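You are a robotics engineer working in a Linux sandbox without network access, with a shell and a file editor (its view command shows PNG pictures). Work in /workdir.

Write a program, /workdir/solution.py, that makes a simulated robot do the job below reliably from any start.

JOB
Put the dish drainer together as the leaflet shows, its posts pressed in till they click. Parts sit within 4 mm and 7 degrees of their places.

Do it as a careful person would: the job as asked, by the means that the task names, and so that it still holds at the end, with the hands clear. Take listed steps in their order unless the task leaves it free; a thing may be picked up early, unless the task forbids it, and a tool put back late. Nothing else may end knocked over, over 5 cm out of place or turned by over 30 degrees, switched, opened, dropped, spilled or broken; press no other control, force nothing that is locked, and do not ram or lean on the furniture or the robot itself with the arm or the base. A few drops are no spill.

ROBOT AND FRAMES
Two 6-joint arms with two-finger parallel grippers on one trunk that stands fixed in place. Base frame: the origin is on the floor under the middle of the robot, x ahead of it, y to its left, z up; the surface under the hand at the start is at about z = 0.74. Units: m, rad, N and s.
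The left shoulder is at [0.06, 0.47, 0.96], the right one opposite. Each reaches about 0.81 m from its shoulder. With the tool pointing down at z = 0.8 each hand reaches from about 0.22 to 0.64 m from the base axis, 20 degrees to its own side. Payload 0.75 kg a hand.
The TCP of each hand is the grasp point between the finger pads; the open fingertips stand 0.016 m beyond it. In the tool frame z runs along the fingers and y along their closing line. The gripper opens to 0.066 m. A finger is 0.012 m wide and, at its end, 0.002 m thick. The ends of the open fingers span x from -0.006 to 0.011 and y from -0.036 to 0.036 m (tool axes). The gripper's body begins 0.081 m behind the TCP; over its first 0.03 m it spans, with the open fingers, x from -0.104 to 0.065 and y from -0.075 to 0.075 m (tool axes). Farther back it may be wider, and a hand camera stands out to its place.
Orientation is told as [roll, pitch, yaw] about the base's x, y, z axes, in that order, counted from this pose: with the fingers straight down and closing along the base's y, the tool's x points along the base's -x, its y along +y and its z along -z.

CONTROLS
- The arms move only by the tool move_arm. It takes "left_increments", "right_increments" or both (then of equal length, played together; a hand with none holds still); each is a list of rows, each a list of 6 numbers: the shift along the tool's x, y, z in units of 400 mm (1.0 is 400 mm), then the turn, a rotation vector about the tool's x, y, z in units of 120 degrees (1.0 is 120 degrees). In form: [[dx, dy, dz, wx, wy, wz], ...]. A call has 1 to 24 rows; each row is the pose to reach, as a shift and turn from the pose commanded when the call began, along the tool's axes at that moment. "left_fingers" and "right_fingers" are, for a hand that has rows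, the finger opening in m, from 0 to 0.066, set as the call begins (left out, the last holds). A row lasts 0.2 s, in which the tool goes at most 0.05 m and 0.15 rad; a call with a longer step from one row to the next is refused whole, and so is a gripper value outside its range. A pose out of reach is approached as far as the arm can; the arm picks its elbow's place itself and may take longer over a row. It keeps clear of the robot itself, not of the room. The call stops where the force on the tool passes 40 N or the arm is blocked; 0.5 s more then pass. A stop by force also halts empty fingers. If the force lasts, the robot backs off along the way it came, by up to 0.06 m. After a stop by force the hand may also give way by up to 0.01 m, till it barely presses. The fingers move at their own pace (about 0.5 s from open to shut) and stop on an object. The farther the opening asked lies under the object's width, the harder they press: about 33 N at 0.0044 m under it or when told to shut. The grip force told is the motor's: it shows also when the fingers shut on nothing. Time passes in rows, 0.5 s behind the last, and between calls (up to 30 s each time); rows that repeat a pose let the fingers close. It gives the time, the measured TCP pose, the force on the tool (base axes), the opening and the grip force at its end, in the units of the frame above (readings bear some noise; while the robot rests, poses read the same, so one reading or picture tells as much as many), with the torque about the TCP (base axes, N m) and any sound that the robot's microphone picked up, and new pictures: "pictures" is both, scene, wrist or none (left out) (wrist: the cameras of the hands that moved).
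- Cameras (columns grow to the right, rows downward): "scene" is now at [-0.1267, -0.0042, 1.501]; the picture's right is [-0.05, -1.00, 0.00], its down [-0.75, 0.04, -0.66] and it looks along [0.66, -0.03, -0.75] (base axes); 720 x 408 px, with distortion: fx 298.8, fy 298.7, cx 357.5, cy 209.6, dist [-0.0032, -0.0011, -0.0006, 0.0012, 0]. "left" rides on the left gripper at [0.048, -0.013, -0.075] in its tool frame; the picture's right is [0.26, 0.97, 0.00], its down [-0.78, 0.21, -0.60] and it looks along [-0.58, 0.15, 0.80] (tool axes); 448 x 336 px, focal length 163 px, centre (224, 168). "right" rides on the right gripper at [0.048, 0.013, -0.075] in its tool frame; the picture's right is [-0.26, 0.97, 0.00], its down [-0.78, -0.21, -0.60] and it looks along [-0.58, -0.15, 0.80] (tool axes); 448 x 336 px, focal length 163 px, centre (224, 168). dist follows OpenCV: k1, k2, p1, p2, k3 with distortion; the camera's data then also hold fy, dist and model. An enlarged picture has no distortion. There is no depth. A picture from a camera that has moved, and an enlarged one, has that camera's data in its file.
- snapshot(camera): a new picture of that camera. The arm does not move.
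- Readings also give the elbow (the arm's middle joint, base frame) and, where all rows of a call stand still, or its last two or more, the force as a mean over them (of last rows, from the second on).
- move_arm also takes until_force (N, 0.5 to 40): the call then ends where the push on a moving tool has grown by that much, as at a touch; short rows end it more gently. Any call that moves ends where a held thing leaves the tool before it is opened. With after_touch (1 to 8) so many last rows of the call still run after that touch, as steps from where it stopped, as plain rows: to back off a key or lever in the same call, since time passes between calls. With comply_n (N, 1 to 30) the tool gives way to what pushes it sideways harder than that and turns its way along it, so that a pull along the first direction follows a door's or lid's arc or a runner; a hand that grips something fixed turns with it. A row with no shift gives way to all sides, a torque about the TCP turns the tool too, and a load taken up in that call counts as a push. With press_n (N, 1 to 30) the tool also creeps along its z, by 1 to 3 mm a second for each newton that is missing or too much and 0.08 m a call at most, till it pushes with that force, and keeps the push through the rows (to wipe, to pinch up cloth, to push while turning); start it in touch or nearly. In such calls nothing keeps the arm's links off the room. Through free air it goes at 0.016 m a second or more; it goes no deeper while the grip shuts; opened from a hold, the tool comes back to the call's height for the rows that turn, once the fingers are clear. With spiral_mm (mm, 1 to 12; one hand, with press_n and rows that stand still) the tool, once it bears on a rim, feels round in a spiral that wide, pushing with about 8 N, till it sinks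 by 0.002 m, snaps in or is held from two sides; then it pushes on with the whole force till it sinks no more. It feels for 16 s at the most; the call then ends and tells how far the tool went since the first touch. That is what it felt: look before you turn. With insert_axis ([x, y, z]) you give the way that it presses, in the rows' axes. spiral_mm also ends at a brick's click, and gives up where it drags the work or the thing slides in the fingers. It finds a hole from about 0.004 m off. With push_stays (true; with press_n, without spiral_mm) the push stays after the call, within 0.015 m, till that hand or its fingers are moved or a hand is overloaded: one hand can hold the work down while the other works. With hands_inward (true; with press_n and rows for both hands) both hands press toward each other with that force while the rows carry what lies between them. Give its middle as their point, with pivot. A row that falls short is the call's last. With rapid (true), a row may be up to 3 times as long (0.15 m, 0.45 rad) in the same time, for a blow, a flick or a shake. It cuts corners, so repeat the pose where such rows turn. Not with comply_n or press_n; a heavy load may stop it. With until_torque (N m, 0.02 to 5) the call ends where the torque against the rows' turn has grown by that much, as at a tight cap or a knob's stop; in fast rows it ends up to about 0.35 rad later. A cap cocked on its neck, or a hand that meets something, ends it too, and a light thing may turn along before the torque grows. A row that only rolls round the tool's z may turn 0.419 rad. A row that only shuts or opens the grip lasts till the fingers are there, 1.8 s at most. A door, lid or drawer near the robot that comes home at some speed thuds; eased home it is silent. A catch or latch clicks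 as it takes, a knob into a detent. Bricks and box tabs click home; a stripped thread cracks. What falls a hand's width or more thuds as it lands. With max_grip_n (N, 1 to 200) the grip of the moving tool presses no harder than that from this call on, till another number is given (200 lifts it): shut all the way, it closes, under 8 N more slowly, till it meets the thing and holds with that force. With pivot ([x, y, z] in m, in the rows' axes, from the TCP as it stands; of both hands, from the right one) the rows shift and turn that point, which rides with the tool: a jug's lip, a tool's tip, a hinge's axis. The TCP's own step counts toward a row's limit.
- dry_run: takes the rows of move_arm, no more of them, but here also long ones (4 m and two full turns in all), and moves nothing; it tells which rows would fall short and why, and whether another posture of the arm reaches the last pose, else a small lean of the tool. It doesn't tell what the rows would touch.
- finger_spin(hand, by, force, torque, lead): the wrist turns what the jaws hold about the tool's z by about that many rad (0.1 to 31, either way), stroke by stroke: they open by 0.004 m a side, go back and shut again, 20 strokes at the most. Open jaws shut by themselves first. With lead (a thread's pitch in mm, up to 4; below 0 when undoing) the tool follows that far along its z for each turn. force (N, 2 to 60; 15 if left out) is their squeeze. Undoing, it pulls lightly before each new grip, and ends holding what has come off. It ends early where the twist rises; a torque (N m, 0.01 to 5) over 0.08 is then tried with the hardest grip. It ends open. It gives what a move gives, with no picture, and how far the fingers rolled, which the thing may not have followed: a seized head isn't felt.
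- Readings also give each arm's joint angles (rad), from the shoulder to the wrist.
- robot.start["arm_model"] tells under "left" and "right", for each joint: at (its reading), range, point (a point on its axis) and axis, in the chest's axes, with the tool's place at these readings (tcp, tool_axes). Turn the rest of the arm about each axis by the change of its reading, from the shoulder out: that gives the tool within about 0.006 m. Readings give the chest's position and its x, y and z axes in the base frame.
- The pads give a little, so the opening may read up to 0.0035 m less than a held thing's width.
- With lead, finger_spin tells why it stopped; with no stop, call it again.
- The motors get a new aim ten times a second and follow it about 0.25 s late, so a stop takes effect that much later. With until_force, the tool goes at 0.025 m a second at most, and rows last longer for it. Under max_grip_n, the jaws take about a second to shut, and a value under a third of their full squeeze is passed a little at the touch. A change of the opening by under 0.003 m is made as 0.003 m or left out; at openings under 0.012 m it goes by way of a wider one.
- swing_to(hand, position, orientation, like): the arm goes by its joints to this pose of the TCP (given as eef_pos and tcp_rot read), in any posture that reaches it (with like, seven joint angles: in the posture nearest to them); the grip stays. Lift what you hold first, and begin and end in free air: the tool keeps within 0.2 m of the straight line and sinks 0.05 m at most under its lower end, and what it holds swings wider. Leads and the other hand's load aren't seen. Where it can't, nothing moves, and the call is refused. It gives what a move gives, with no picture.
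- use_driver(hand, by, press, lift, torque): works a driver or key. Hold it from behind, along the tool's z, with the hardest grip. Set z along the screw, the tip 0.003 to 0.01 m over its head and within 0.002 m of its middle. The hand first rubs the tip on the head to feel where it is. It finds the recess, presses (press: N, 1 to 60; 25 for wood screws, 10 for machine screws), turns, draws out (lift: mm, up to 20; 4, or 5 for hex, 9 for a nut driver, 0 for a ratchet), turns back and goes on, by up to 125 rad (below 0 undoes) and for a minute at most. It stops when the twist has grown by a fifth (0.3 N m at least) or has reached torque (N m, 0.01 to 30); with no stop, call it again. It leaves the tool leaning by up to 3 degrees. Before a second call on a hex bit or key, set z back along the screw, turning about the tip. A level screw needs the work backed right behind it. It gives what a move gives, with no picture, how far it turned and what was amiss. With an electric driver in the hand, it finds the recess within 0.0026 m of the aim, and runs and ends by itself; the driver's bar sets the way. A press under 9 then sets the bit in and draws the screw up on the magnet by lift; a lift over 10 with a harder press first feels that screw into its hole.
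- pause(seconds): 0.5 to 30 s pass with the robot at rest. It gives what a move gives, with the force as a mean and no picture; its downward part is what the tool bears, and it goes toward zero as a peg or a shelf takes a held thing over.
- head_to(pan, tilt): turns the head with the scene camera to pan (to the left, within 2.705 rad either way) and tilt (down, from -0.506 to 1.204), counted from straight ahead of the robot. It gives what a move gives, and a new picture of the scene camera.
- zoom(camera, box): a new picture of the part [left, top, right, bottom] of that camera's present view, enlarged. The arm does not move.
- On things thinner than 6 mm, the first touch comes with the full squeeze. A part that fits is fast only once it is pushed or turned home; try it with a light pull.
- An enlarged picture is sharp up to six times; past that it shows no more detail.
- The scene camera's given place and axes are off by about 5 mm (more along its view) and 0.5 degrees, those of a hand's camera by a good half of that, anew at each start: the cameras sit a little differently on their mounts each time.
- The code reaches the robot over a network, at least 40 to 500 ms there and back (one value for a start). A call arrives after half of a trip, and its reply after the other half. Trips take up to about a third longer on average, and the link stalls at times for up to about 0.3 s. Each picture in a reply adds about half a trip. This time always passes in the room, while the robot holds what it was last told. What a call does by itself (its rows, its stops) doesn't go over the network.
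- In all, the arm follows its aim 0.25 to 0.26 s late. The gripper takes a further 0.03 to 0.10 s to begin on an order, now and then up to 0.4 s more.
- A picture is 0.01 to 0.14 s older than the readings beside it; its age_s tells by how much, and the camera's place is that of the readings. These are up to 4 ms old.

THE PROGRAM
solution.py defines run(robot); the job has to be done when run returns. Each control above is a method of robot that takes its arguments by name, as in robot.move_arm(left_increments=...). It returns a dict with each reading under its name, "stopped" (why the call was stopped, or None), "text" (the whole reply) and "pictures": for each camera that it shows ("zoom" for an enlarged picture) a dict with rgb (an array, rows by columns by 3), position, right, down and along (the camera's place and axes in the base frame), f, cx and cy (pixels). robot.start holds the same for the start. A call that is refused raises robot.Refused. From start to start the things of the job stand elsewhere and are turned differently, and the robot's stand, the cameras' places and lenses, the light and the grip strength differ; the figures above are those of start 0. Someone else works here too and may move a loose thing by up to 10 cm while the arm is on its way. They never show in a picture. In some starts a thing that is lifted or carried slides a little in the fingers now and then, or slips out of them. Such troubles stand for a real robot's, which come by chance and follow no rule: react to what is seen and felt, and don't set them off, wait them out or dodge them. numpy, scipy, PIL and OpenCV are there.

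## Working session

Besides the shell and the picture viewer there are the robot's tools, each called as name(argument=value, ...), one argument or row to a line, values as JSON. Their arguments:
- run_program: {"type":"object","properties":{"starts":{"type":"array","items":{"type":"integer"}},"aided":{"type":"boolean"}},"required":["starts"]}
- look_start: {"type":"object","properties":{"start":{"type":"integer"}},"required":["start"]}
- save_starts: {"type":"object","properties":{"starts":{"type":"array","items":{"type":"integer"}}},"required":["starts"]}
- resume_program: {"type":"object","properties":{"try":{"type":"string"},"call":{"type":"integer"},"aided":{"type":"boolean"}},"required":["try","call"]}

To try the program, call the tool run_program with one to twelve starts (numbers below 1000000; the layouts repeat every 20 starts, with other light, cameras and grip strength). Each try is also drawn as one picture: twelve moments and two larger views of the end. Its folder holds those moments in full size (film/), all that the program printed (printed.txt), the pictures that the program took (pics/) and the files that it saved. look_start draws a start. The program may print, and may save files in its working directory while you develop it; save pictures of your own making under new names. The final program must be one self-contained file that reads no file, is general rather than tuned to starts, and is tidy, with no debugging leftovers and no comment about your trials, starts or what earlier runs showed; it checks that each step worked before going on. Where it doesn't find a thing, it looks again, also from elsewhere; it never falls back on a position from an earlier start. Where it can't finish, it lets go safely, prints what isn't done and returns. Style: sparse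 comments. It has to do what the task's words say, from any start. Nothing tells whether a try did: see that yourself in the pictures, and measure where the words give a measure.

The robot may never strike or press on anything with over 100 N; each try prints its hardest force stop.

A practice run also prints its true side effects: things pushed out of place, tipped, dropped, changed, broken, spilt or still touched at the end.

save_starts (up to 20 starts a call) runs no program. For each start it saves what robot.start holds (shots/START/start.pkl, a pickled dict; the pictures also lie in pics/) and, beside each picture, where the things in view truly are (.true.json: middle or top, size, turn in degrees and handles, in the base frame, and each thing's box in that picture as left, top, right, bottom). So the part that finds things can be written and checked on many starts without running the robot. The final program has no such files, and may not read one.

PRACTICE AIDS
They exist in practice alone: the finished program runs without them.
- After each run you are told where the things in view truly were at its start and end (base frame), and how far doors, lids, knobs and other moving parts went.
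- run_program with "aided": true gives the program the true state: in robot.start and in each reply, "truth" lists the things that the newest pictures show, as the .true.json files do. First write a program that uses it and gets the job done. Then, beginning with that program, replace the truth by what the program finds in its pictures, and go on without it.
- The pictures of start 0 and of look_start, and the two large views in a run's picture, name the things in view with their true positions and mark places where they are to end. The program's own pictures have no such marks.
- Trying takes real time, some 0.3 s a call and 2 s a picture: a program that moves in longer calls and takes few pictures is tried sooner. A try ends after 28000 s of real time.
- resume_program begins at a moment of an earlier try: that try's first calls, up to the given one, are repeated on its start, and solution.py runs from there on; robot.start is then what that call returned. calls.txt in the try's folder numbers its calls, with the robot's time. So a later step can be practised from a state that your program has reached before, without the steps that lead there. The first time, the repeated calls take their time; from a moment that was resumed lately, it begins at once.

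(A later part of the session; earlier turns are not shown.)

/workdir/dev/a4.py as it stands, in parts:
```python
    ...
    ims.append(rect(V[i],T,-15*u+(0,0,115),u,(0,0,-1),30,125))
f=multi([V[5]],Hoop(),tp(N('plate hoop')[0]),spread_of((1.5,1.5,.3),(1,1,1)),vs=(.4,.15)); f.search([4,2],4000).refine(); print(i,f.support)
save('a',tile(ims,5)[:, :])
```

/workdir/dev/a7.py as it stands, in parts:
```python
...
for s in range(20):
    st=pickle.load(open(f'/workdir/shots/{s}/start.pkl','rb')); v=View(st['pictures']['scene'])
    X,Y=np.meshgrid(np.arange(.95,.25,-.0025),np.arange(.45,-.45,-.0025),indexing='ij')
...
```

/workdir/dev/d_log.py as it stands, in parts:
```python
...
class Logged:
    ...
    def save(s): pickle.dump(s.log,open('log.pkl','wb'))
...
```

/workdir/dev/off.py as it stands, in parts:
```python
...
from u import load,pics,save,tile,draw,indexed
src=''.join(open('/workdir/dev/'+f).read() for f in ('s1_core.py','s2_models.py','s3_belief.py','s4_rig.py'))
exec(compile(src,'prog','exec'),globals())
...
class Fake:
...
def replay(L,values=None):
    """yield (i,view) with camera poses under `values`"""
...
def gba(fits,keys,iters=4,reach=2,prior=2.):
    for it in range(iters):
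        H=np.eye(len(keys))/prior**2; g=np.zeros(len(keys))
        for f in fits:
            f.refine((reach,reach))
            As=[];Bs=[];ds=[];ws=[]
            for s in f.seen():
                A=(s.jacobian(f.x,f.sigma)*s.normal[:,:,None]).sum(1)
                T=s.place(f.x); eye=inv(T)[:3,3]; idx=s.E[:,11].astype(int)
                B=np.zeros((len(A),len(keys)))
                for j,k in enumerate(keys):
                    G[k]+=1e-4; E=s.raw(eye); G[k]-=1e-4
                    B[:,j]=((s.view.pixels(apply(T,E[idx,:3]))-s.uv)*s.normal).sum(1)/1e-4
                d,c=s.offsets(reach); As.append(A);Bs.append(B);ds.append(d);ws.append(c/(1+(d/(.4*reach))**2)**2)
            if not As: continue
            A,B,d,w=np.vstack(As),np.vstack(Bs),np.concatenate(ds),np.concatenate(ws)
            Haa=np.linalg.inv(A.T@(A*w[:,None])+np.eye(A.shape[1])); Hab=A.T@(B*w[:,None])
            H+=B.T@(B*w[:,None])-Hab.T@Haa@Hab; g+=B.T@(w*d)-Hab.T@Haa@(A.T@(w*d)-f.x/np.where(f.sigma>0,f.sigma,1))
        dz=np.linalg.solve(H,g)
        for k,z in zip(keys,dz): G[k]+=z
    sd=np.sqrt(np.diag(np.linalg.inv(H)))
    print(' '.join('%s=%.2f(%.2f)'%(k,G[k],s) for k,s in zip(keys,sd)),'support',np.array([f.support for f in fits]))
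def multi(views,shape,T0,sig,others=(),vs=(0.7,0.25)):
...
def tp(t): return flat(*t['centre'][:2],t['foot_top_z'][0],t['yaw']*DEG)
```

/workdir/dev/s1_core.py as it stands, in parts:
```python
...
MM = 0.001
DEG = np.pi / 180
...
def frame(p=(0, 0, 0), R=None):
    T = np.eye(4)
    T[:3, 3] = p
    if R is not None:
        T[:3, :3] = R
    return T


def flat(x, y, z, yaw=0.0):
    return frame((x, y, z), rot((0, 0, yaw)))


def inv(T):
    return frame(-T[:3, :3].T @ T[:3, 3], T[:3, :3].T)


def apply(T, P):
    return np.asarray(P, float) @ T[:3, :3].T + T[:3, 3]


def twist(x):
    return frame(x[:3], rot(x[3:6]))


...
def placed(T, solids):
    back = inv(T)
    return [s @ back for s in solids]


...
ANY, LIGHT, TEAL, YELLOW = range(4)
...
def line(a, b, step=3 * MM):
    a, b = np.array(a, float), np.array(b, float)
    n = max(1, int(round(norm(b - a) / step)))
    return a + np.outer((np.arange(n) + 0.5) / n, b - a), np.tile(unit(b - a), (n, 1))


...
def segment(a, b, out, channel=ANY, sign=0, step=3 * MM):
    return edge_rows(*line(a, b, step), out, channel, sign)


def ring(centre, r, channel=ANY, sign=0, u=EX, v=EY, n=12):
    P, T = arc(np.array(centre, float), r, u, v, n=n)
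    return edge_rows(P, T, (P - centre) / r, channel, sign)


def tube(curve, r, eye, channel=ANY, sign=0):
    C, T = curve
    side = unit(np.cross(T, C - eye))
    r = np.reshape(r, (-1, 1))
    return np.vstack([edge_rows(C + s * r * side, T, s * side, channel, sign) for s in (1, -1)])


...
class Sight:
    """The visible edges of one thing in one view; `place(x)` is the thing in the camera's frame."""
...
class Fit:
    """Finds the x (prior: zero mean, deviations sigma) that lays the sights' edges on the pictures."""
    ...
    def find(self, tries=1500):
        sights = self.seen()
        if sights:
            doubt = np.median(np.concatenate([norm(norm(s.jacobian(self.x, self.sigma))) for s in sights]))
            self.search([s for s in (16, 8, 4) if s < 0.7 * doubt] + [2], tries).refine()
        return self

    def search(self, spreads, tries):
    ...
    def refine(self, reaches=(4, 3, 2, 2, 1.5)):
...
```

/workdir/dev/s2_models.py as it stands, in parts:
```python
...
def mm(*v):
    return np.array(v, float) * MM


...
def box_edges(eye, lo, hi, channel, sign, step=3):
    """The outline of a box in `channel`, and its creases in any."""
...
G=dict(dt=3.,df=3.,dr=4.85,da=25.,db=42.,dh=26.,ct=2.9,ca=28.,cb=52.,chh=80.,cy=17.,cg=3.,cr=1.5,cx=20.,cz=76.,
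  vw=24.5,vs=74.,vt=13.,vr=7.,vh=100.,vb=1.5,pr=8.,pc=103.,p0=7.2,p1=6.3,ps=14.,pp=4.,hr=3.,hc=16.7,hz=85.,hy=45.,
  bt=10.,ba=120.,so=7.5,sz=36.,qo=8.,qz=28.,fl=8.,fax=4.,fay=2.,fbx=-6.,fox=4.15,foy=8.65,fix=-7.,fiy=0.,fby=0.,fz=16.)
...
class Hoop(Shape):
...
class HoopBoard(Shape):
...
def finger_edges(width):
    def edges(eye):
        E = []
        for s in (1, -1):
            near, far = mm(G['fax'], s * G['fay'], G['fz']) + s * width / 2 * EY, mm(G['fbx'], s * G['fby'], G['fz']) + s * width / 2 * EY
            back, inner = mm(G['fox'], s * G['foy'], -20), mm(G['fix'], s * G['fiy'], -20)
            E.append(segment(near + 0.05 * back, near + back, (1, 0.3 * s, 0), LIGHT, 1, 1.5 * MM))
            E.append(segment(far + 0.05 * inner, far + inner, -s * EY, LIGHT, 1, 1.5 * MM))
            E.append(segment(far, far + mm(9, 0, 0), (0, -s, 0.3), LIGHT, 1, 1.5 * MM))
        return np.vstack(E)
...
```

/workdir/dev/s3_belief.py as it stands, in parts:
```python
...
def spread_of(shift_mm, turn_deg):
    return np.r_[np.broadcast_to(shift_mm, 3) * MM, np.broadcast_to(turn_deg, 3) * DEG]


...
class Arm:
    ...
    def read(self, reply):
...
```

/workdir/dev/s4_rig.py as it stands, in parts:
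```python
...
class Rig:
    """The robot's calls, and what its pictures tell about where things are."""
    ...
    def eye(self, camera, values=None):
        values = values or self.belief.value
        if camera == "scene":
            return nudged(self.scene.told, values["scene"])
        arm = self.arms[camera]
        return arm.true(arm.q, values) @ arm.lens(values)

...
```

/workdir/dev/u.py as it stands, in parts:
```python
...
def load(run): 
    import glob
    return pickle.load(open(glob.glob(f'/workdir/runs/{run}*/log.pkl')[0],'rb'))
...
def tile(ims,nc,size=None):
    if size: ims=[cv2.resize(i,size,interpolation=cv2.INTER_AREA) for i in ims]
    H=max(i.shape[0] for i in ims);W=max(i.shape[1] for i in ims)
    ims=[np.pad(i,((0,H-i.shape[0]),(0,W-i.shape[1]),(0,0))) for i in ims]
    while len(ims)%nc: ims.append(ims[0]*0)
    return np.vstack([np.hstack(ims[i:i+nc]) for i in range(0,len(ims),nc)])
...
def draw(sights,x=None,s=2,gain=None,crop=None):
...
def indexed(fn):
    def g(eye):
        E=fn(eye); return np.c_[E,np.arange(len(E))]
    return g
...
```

View /workdir/pics/a.png

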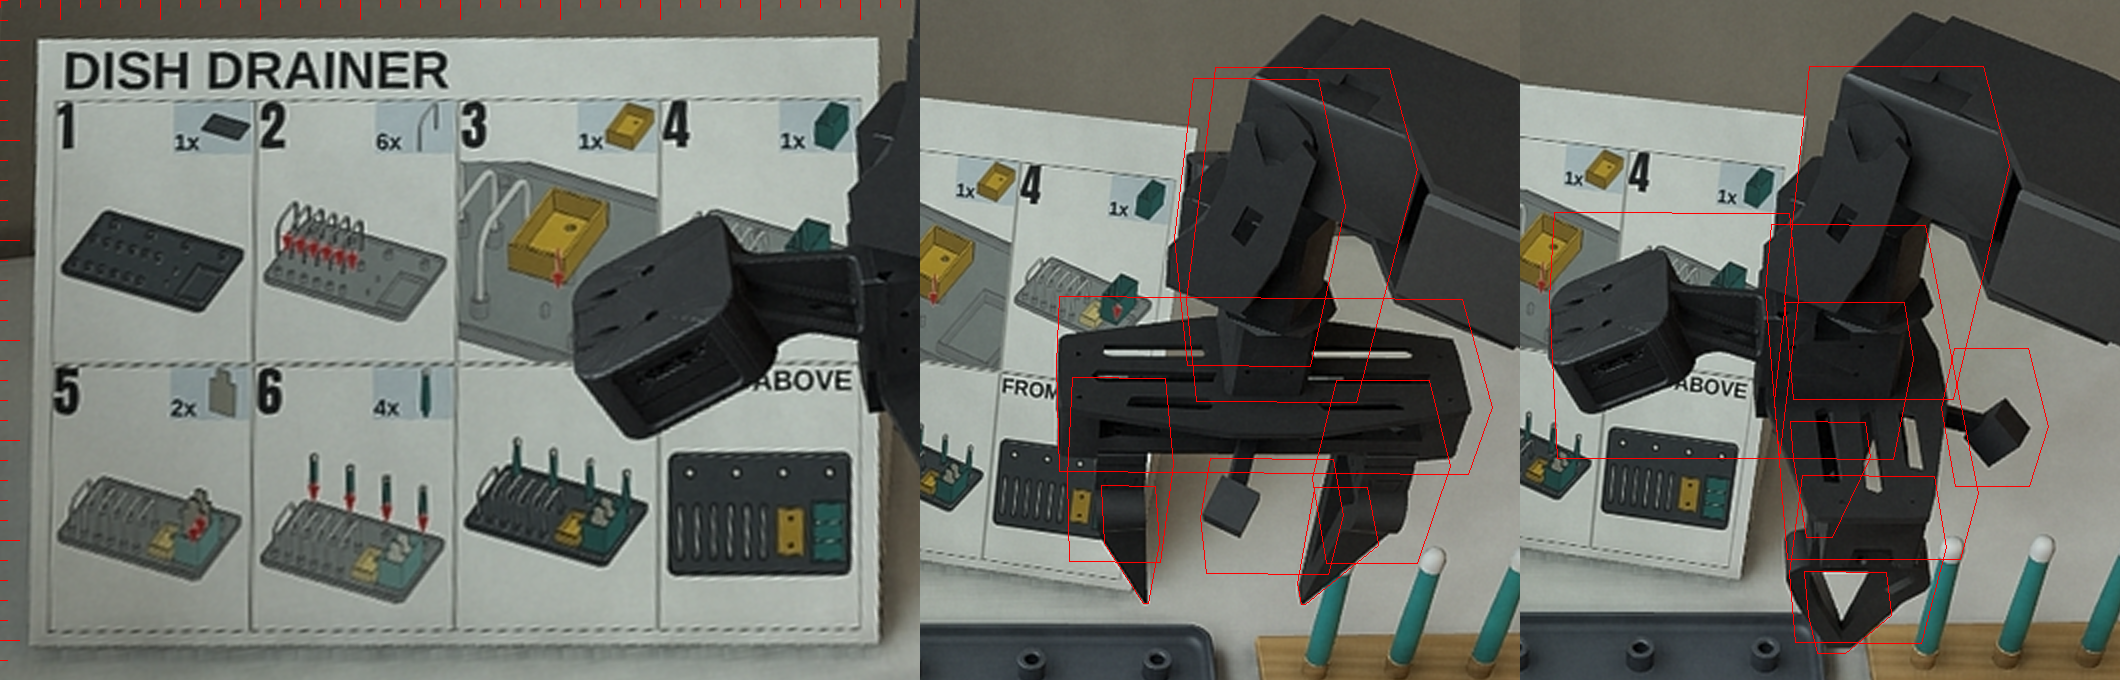

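```bash
cd /workdir/dev; cat > a9.py <<'E'
from off import *
L=load('007')
g,V=replay(L,L[-1][3])
tr=L[3][2]['truth']
N=lambda n:[t for t in tr if n in t['name']]
G.update(ba=120.1,bb=120.1,oy=0.,sb=4.,sp=36.,sz=32.,so=6.5,qx=-84.,qy=85.,qo=8.,qz=26.,dx=-88.,dy=-73.,dw=20.,dd=7.,dz=24.,dp=52.)
class HB(HoopBoard):
    def edges(s,eye):
        a,b=G['ba'],G['bb']
        E=[box_edges(eye,(-a,-b,0),(a,b,G['bt']),YELLOW,-1,7.7)]
        for k in range(6):
            for y in(-45,45):
                c=mm((k-2.5)*G['sp'],y+G['oy'],G['sz'])
                E+=[ring(c,G['so']*MM,n=12),ring(c,G['sb']*MM,LIGHT,1,n=8),tube(line(c*(1,1,0)+mm(0,0,12),c*(1,1,0)+mm(0,0,28),4*MM),G['so']*MM,eye)]
        return np.vstack(E)
HB.columns=[(x,y,5.5,10,30) for x,y,*_ in HoopBoard.columns]
hs=[tp(t) for t in N('plate hoop')]; c=np.mean([h[:3,3] for h in hs],0)
oth=[s for h in hs for s in placed(h,Hoop().solids)]
f=multi([V[i] for i in (3,5,53,54,58,59,63,64,68,69)],HB(),flat(c[0],c[1],.74,-97*DEG),spread_of((.5,.5,.1),(.05,.05,.5)),oth,vs=(.4,.15))
f.search([4,2],3000).refine(); gba([f],['ba','bb','bt','oy','sb','sp','sz','so'],6,3,4); print(f.x[:6]*1e3)
ims=[draw([f.sights[k]],f.x,1) for k in (1,3,5)]
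class PB(PostBoard):
    def edges(s,eye):
        a,b=G['ba'],G['bb']
        E=[box_edges(eye,(-a,-b,0),(a,b,G['bt']),YELLOW,-1,7.7)]
        for k in range(4):
            c=mm(G['qx']+56*k,G['qy'],G['qz'])
            E+=[ring(c,G['qo']*MM,n=12),tube(line(c*(1,1,0)+mm(0,0,12),c*(1,1,0)+mm(0,0,24),4*MM),G['qo']*MM,eye)]
        for k in range(2):
            x,y=G['dx'],G['dy']+k*G['dp']
            E.append(box_edges(eye,(x-G['dw'],y-G['dd'],10),(x+G['dw'],y+G['dd'],G['dz']),ANY,0,3.3))
        return np.vstack(E)
PB.boxes=PB.boxes[:1]; PB.columns=[]
ps=[tp(t) for t in N('glass')]; c=np.mean([h[:3,3] for h in ps],0); T0=flat(c[0],c[1],.74,-89*DEG)@frame(mm(0,-85,0))
oth=[s for n,S in(('glass',Post),('divider',Divider),('dish',Dish),('cutl',Cup)) for t in N(n) for s in placed(tp(t),S().solids)]
f=multi([V[i] for i in (7,8,9,140,141,145,146,150,151,156)],PB(),T0,spread_of((1.5,1.5,.1),(.05,.05,.5)),oth,vs=(.4,.15))
f.search([4,2],3000).refine(); gba([f],['ba','bb','qx','qy','qo','qz','dx','dy','dw','dd','dz','dp'],6,3,4); print(f.x[:6]*1e3)
print([apply(inv(f.T()),tp(t)[:3,3])*1e3 for t in N('divider')+N('glass')])
ims+=[draw([f.sights[k]],f.x,1) for k in (1,4,8)]
save('a',tile(ims,3))
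E
python a9.py
```

```text
ba=117.69(4.00) bb=118.22(4.00) bt=0.54(4.00) oy=0.33(0.54) sb=4.03(0.09) sp=35.90(0.04) sz=31.24(0.29) so=6.78(0.03) support [0.42]
[ 0.01 -0.56  0.   -0.01  0.03  1.69]
ba=117.69(4.00) bb=118.22(4.00) qx=-84.65(1.34) qy=85.45(1.39) qo=7.99(0.05) qz=27.00(0.35) dx=-88.05(1.34) dy=-72.55(2.91) dw=19.51(0.07) dd=6.55(2.91) dz=27.09(0.16) dp=52.26(0.11) support [0.77]
[-0.29 -0.06  0.07  0.47  0.07  1.91]
[array([-86.95, -19.54,   9.89]), array([-86.95, -71.55,   9.88]), array([-83.91,  85.42,  11.89]), array([-27.9 ,  85.34,  11.92]), array([28.1 , 85.25, 11.95]), array([84.11, 85.17, 11.97])]
```

View /workdir/pics/a.png

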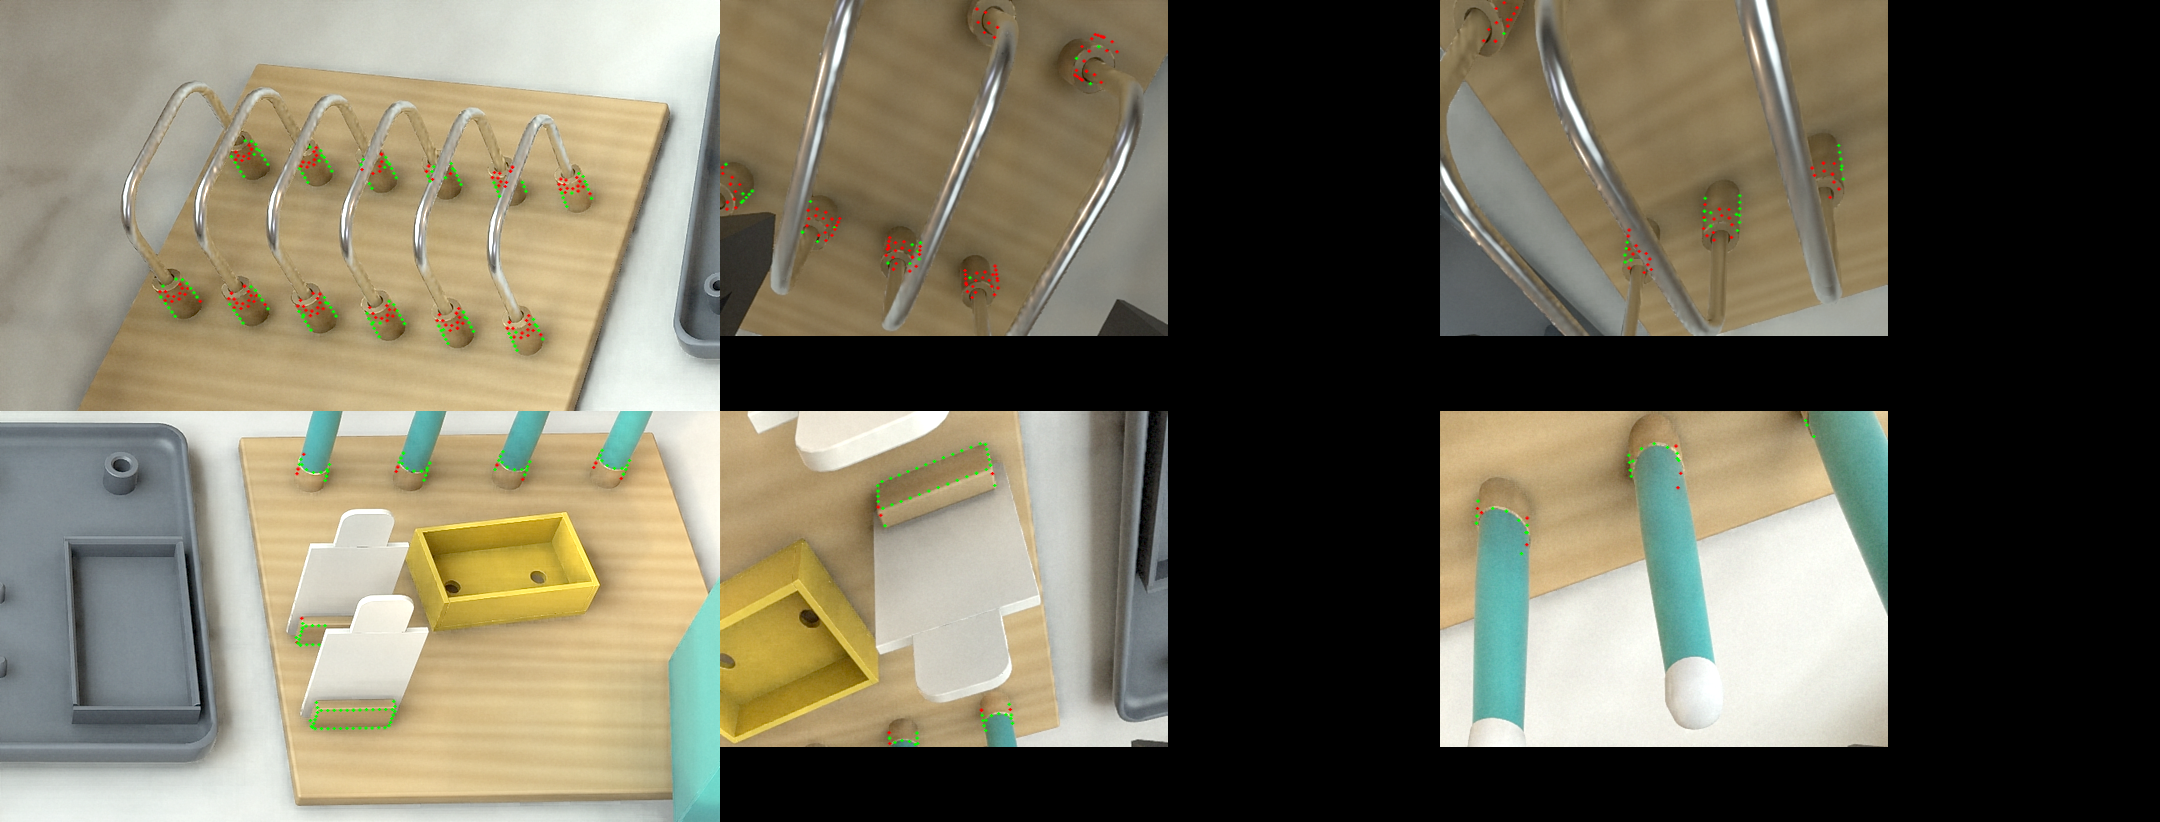

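```bash
cd /workdir/dev; sed -i "s/sz=32\./sz=36./; s/^HB.columns=.*/HB.columns=[(x,y,5.5,10,30) for x,y,*_ in HoopBoard.columns]; HB.boxes=[((-110,-110,0),(110,110,8))]/; s/^PB.boxes=.*/PB.boxes=HB.boxes; PB.columns=[]/; s/,6,3,4)/,8,4,4)/" a9.py; python a9.py; cat > a10.py <<'E'
from off import *
fs=[]
for s in range(20):
    st=pickle.load(open(f'/workdir/shots/{s}/start.pkl','rb')); g=Rig(Fake(st))
    for side,a in g.arms.items():
        v=a.whole
        fn=finger_edges(a.width)
        S=Sight(v,indexed(fn),lambda x,a=a:inv(a.mount@twist(x))); S.raw=fn
        f=Fit([S],spread_of((2.5,2.5,4),.4)).find(3000); fs.append(f)
print(np.array([f.support for f in fs]))
fs=[f for f in fs if f.support>.6]
gba(fs,['fax','fay','fbx','fby','fox','foy','fix','fiy','fz'],6,2,3)
X=np.array([f.x for f in fs]); print(X.mean(0)*1e3,X.std(0)*1e3)
save('a',tile([draw(f.sights,f.x,2)[200:520,250:650] for f in fs[:8]],4))
E
python a10.py
```

```text
ba=119.23(0.10) bb=118.77(0.17) bt=8.78(0.25) oy=-0.34(0.16) sb=3.76(0.04) sp=36.01(0.03) sz=35.97(0.20) so=6.83(0.02) support [0.66]
[ 0.84 -0.01  0.04 -0.44  0.9  -0.51]
ba=119.87(0.08) bb=119.31(0.11) qx=-85.62(0.12) qy=84.17(0.18) qo=8.03(0.04) qz=27.85(0.25) dx=-88.34(0.12) dy=-72.92(2.83) dw=19.48(0.06) dd=6.92(2.83) dz=27.14(0.15) dp=52.30(0.10) support [0.8]
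[ 0.95 -0.47  0.06  0.28  0.33  0.32]
[array([-87.35, -20.91,   9.91]), array([-87.27, -72.92,   9.89]), array([-84.48,  84.05,  11.95]), array([-28.47,  84.06,  11.96]), array([27.54, 84.06, 11.98]), array([83.55, 84.06, 11.99])]
[0.65 0.67 0.67 0.65 0.66 0.63 0.71 0.72 0.77 0.73 0.64 0.73 0.76 0.7  0.72 0.72 0.62 0.73 0.68 0.76 0.76 0.68 0.69 0.64 0.73 0.73 0.73 0.64 0.66 0.7  0.68 0.66 0.8  0.61 0.66 0.66 0.67 0.78 0.68
 0.61]
fax=15.23(0.82) fay=4.60(1.96) fbx=4.50(1.00) fby=-1.55(0.69) fox=4.84(0.46) foy=7.76(2.37) fix=-6.68(0.55) fiy=1.73(0.27) fz=10.49(1.84) support [0.18 0.41 0.49 0.26 0.3  0.23 0.6  0.32 0.62 0.53 0.27 0.58 0.22 0.29 0.31 0.54 0.24 0.59 0.18 0.19 0.28 0.59 0.15 0.5  0.59 0.29 0.57 0.65 0.43 0.36 0.54 0.6  0.45 0.16 0.1  0.2  0.27 0.23 0.24
 0.56]
[-0.29  0.08  0.11  0.07 -0.19 -0.1 ] [1.21 1.53 2.43 1.14 1.05 1.42]
```

View /workdir/pics/a.png

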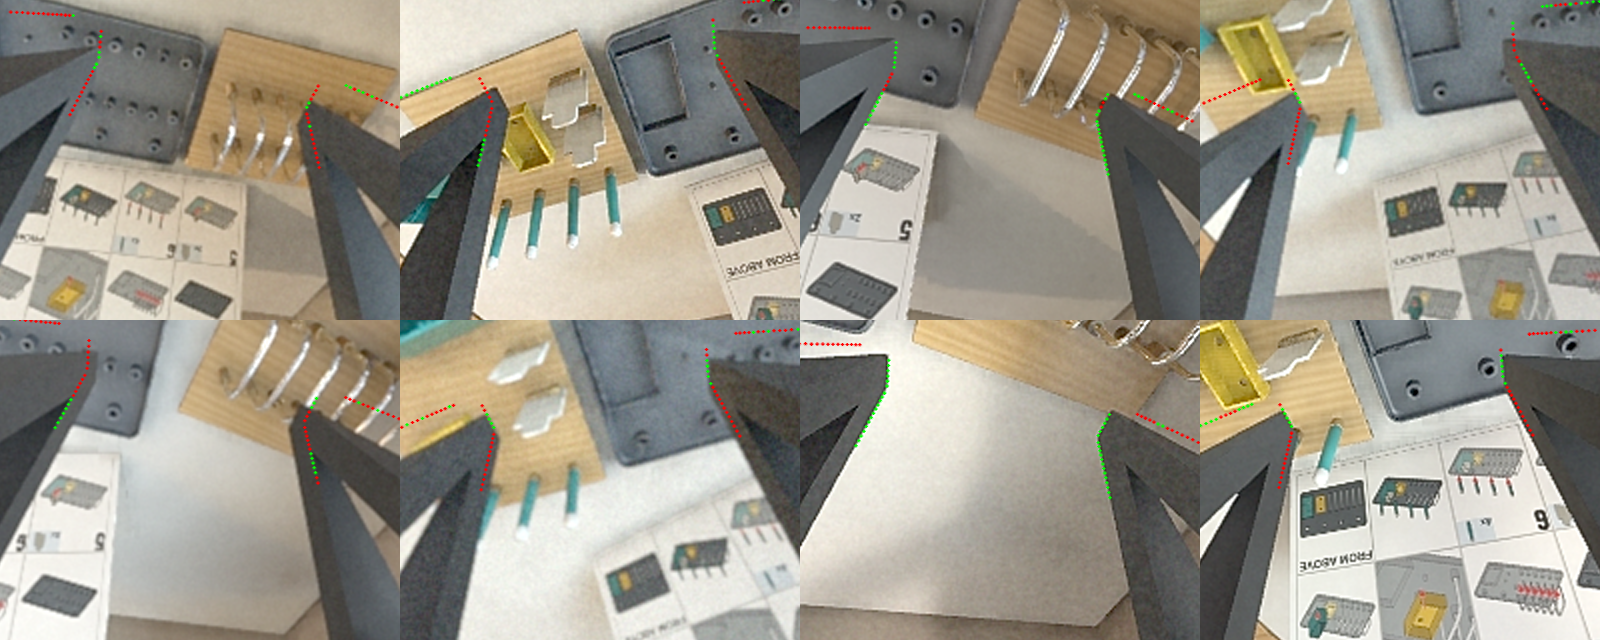

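```bash
cd /workdir/dev; python - <<'E'
s=open('off.py').read()
s=s.replace("H=np.eye(len(keys))/prior**2; g=np.zeros(len(keys))\n        for f in fits:","H=np.eye(len(keys))/prior**2; g=np.zeros(len(keys)); back=[]\n        for f in fits:")
s=s.replace("            H+=B.T@","            back.append((f,Haa@Hab))\n            H+=B.T@")
s=s.replace("        for k,z in zip(keys,dz): G[k]+=z","        for f,M in back: f.x=f.x-(M@dz)*f.sigma\n        for k,z in zip(keys,dz): G[k]+=z")
open('off.py','w').write(s)
s=open('s2_models.py').read()
s=s.replace("segment(far, far + mm(9, 0, 0), (0, -s, 0.3), LIGHT, 1, 1.5 * MM)","segment(far, far + mm(9, s * G['fty'], 0), (0, -s, 0.3), LIGHT, 1, 1.5 * MM)").replace("fz=16.","fz=16.,fty=0.").replace("fiy=0.","fiy=2.")
open('s2_models.py','w').write(s)
E
sed -i "s/'fiy','fz'\],6,2,3)/'fiy','fty'],12,2,.7)/" a10.py; python a10.py
```

```text
[0.81 0.97 0.83 0.76 0.93 0.92 0.99 0.95 0.91 0.93 0.92 0.99 0.95 0.91 0.99 0.93 0.8  0.96 0.9  0.97 0.98 0.99 0.96 0.97 0.97 0.98 0.97 0.91 0.94 0.95 0.94 0.91 1.   0.94 0.95 0.95 0.89 0.91 0.95
 0.98]
fax=8.00(0.36) fay=3.45(0.53) fbx=-1.27(0.36) fby=0.01(0.20) fox=4.32(0.18) foy=7.78(0.56) fix=-7.07(0.34) fiy=1.97(0.17) fty=0.00(0.10) support [0.8  0.97 0.82 0.74 0.94 0.92 0.99 0.93 0.91 0.94 0.96 0.99 0.96 0.9  0.99 0.93 0.87 0.97 0.92 0.97 0.96 0.99 0.97 0.98 0.96 0.98 0.97 0.89 0.93 0.95 0.94 0.9  1.   0.93 0.96 0.95 0.87 0.9  0.95
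 0.98]
[ 0.02 -0.08  0.21  0.11 -0.01 -0.07] [1.45 1.58 3.59 1.23 1.33 2.78]
```

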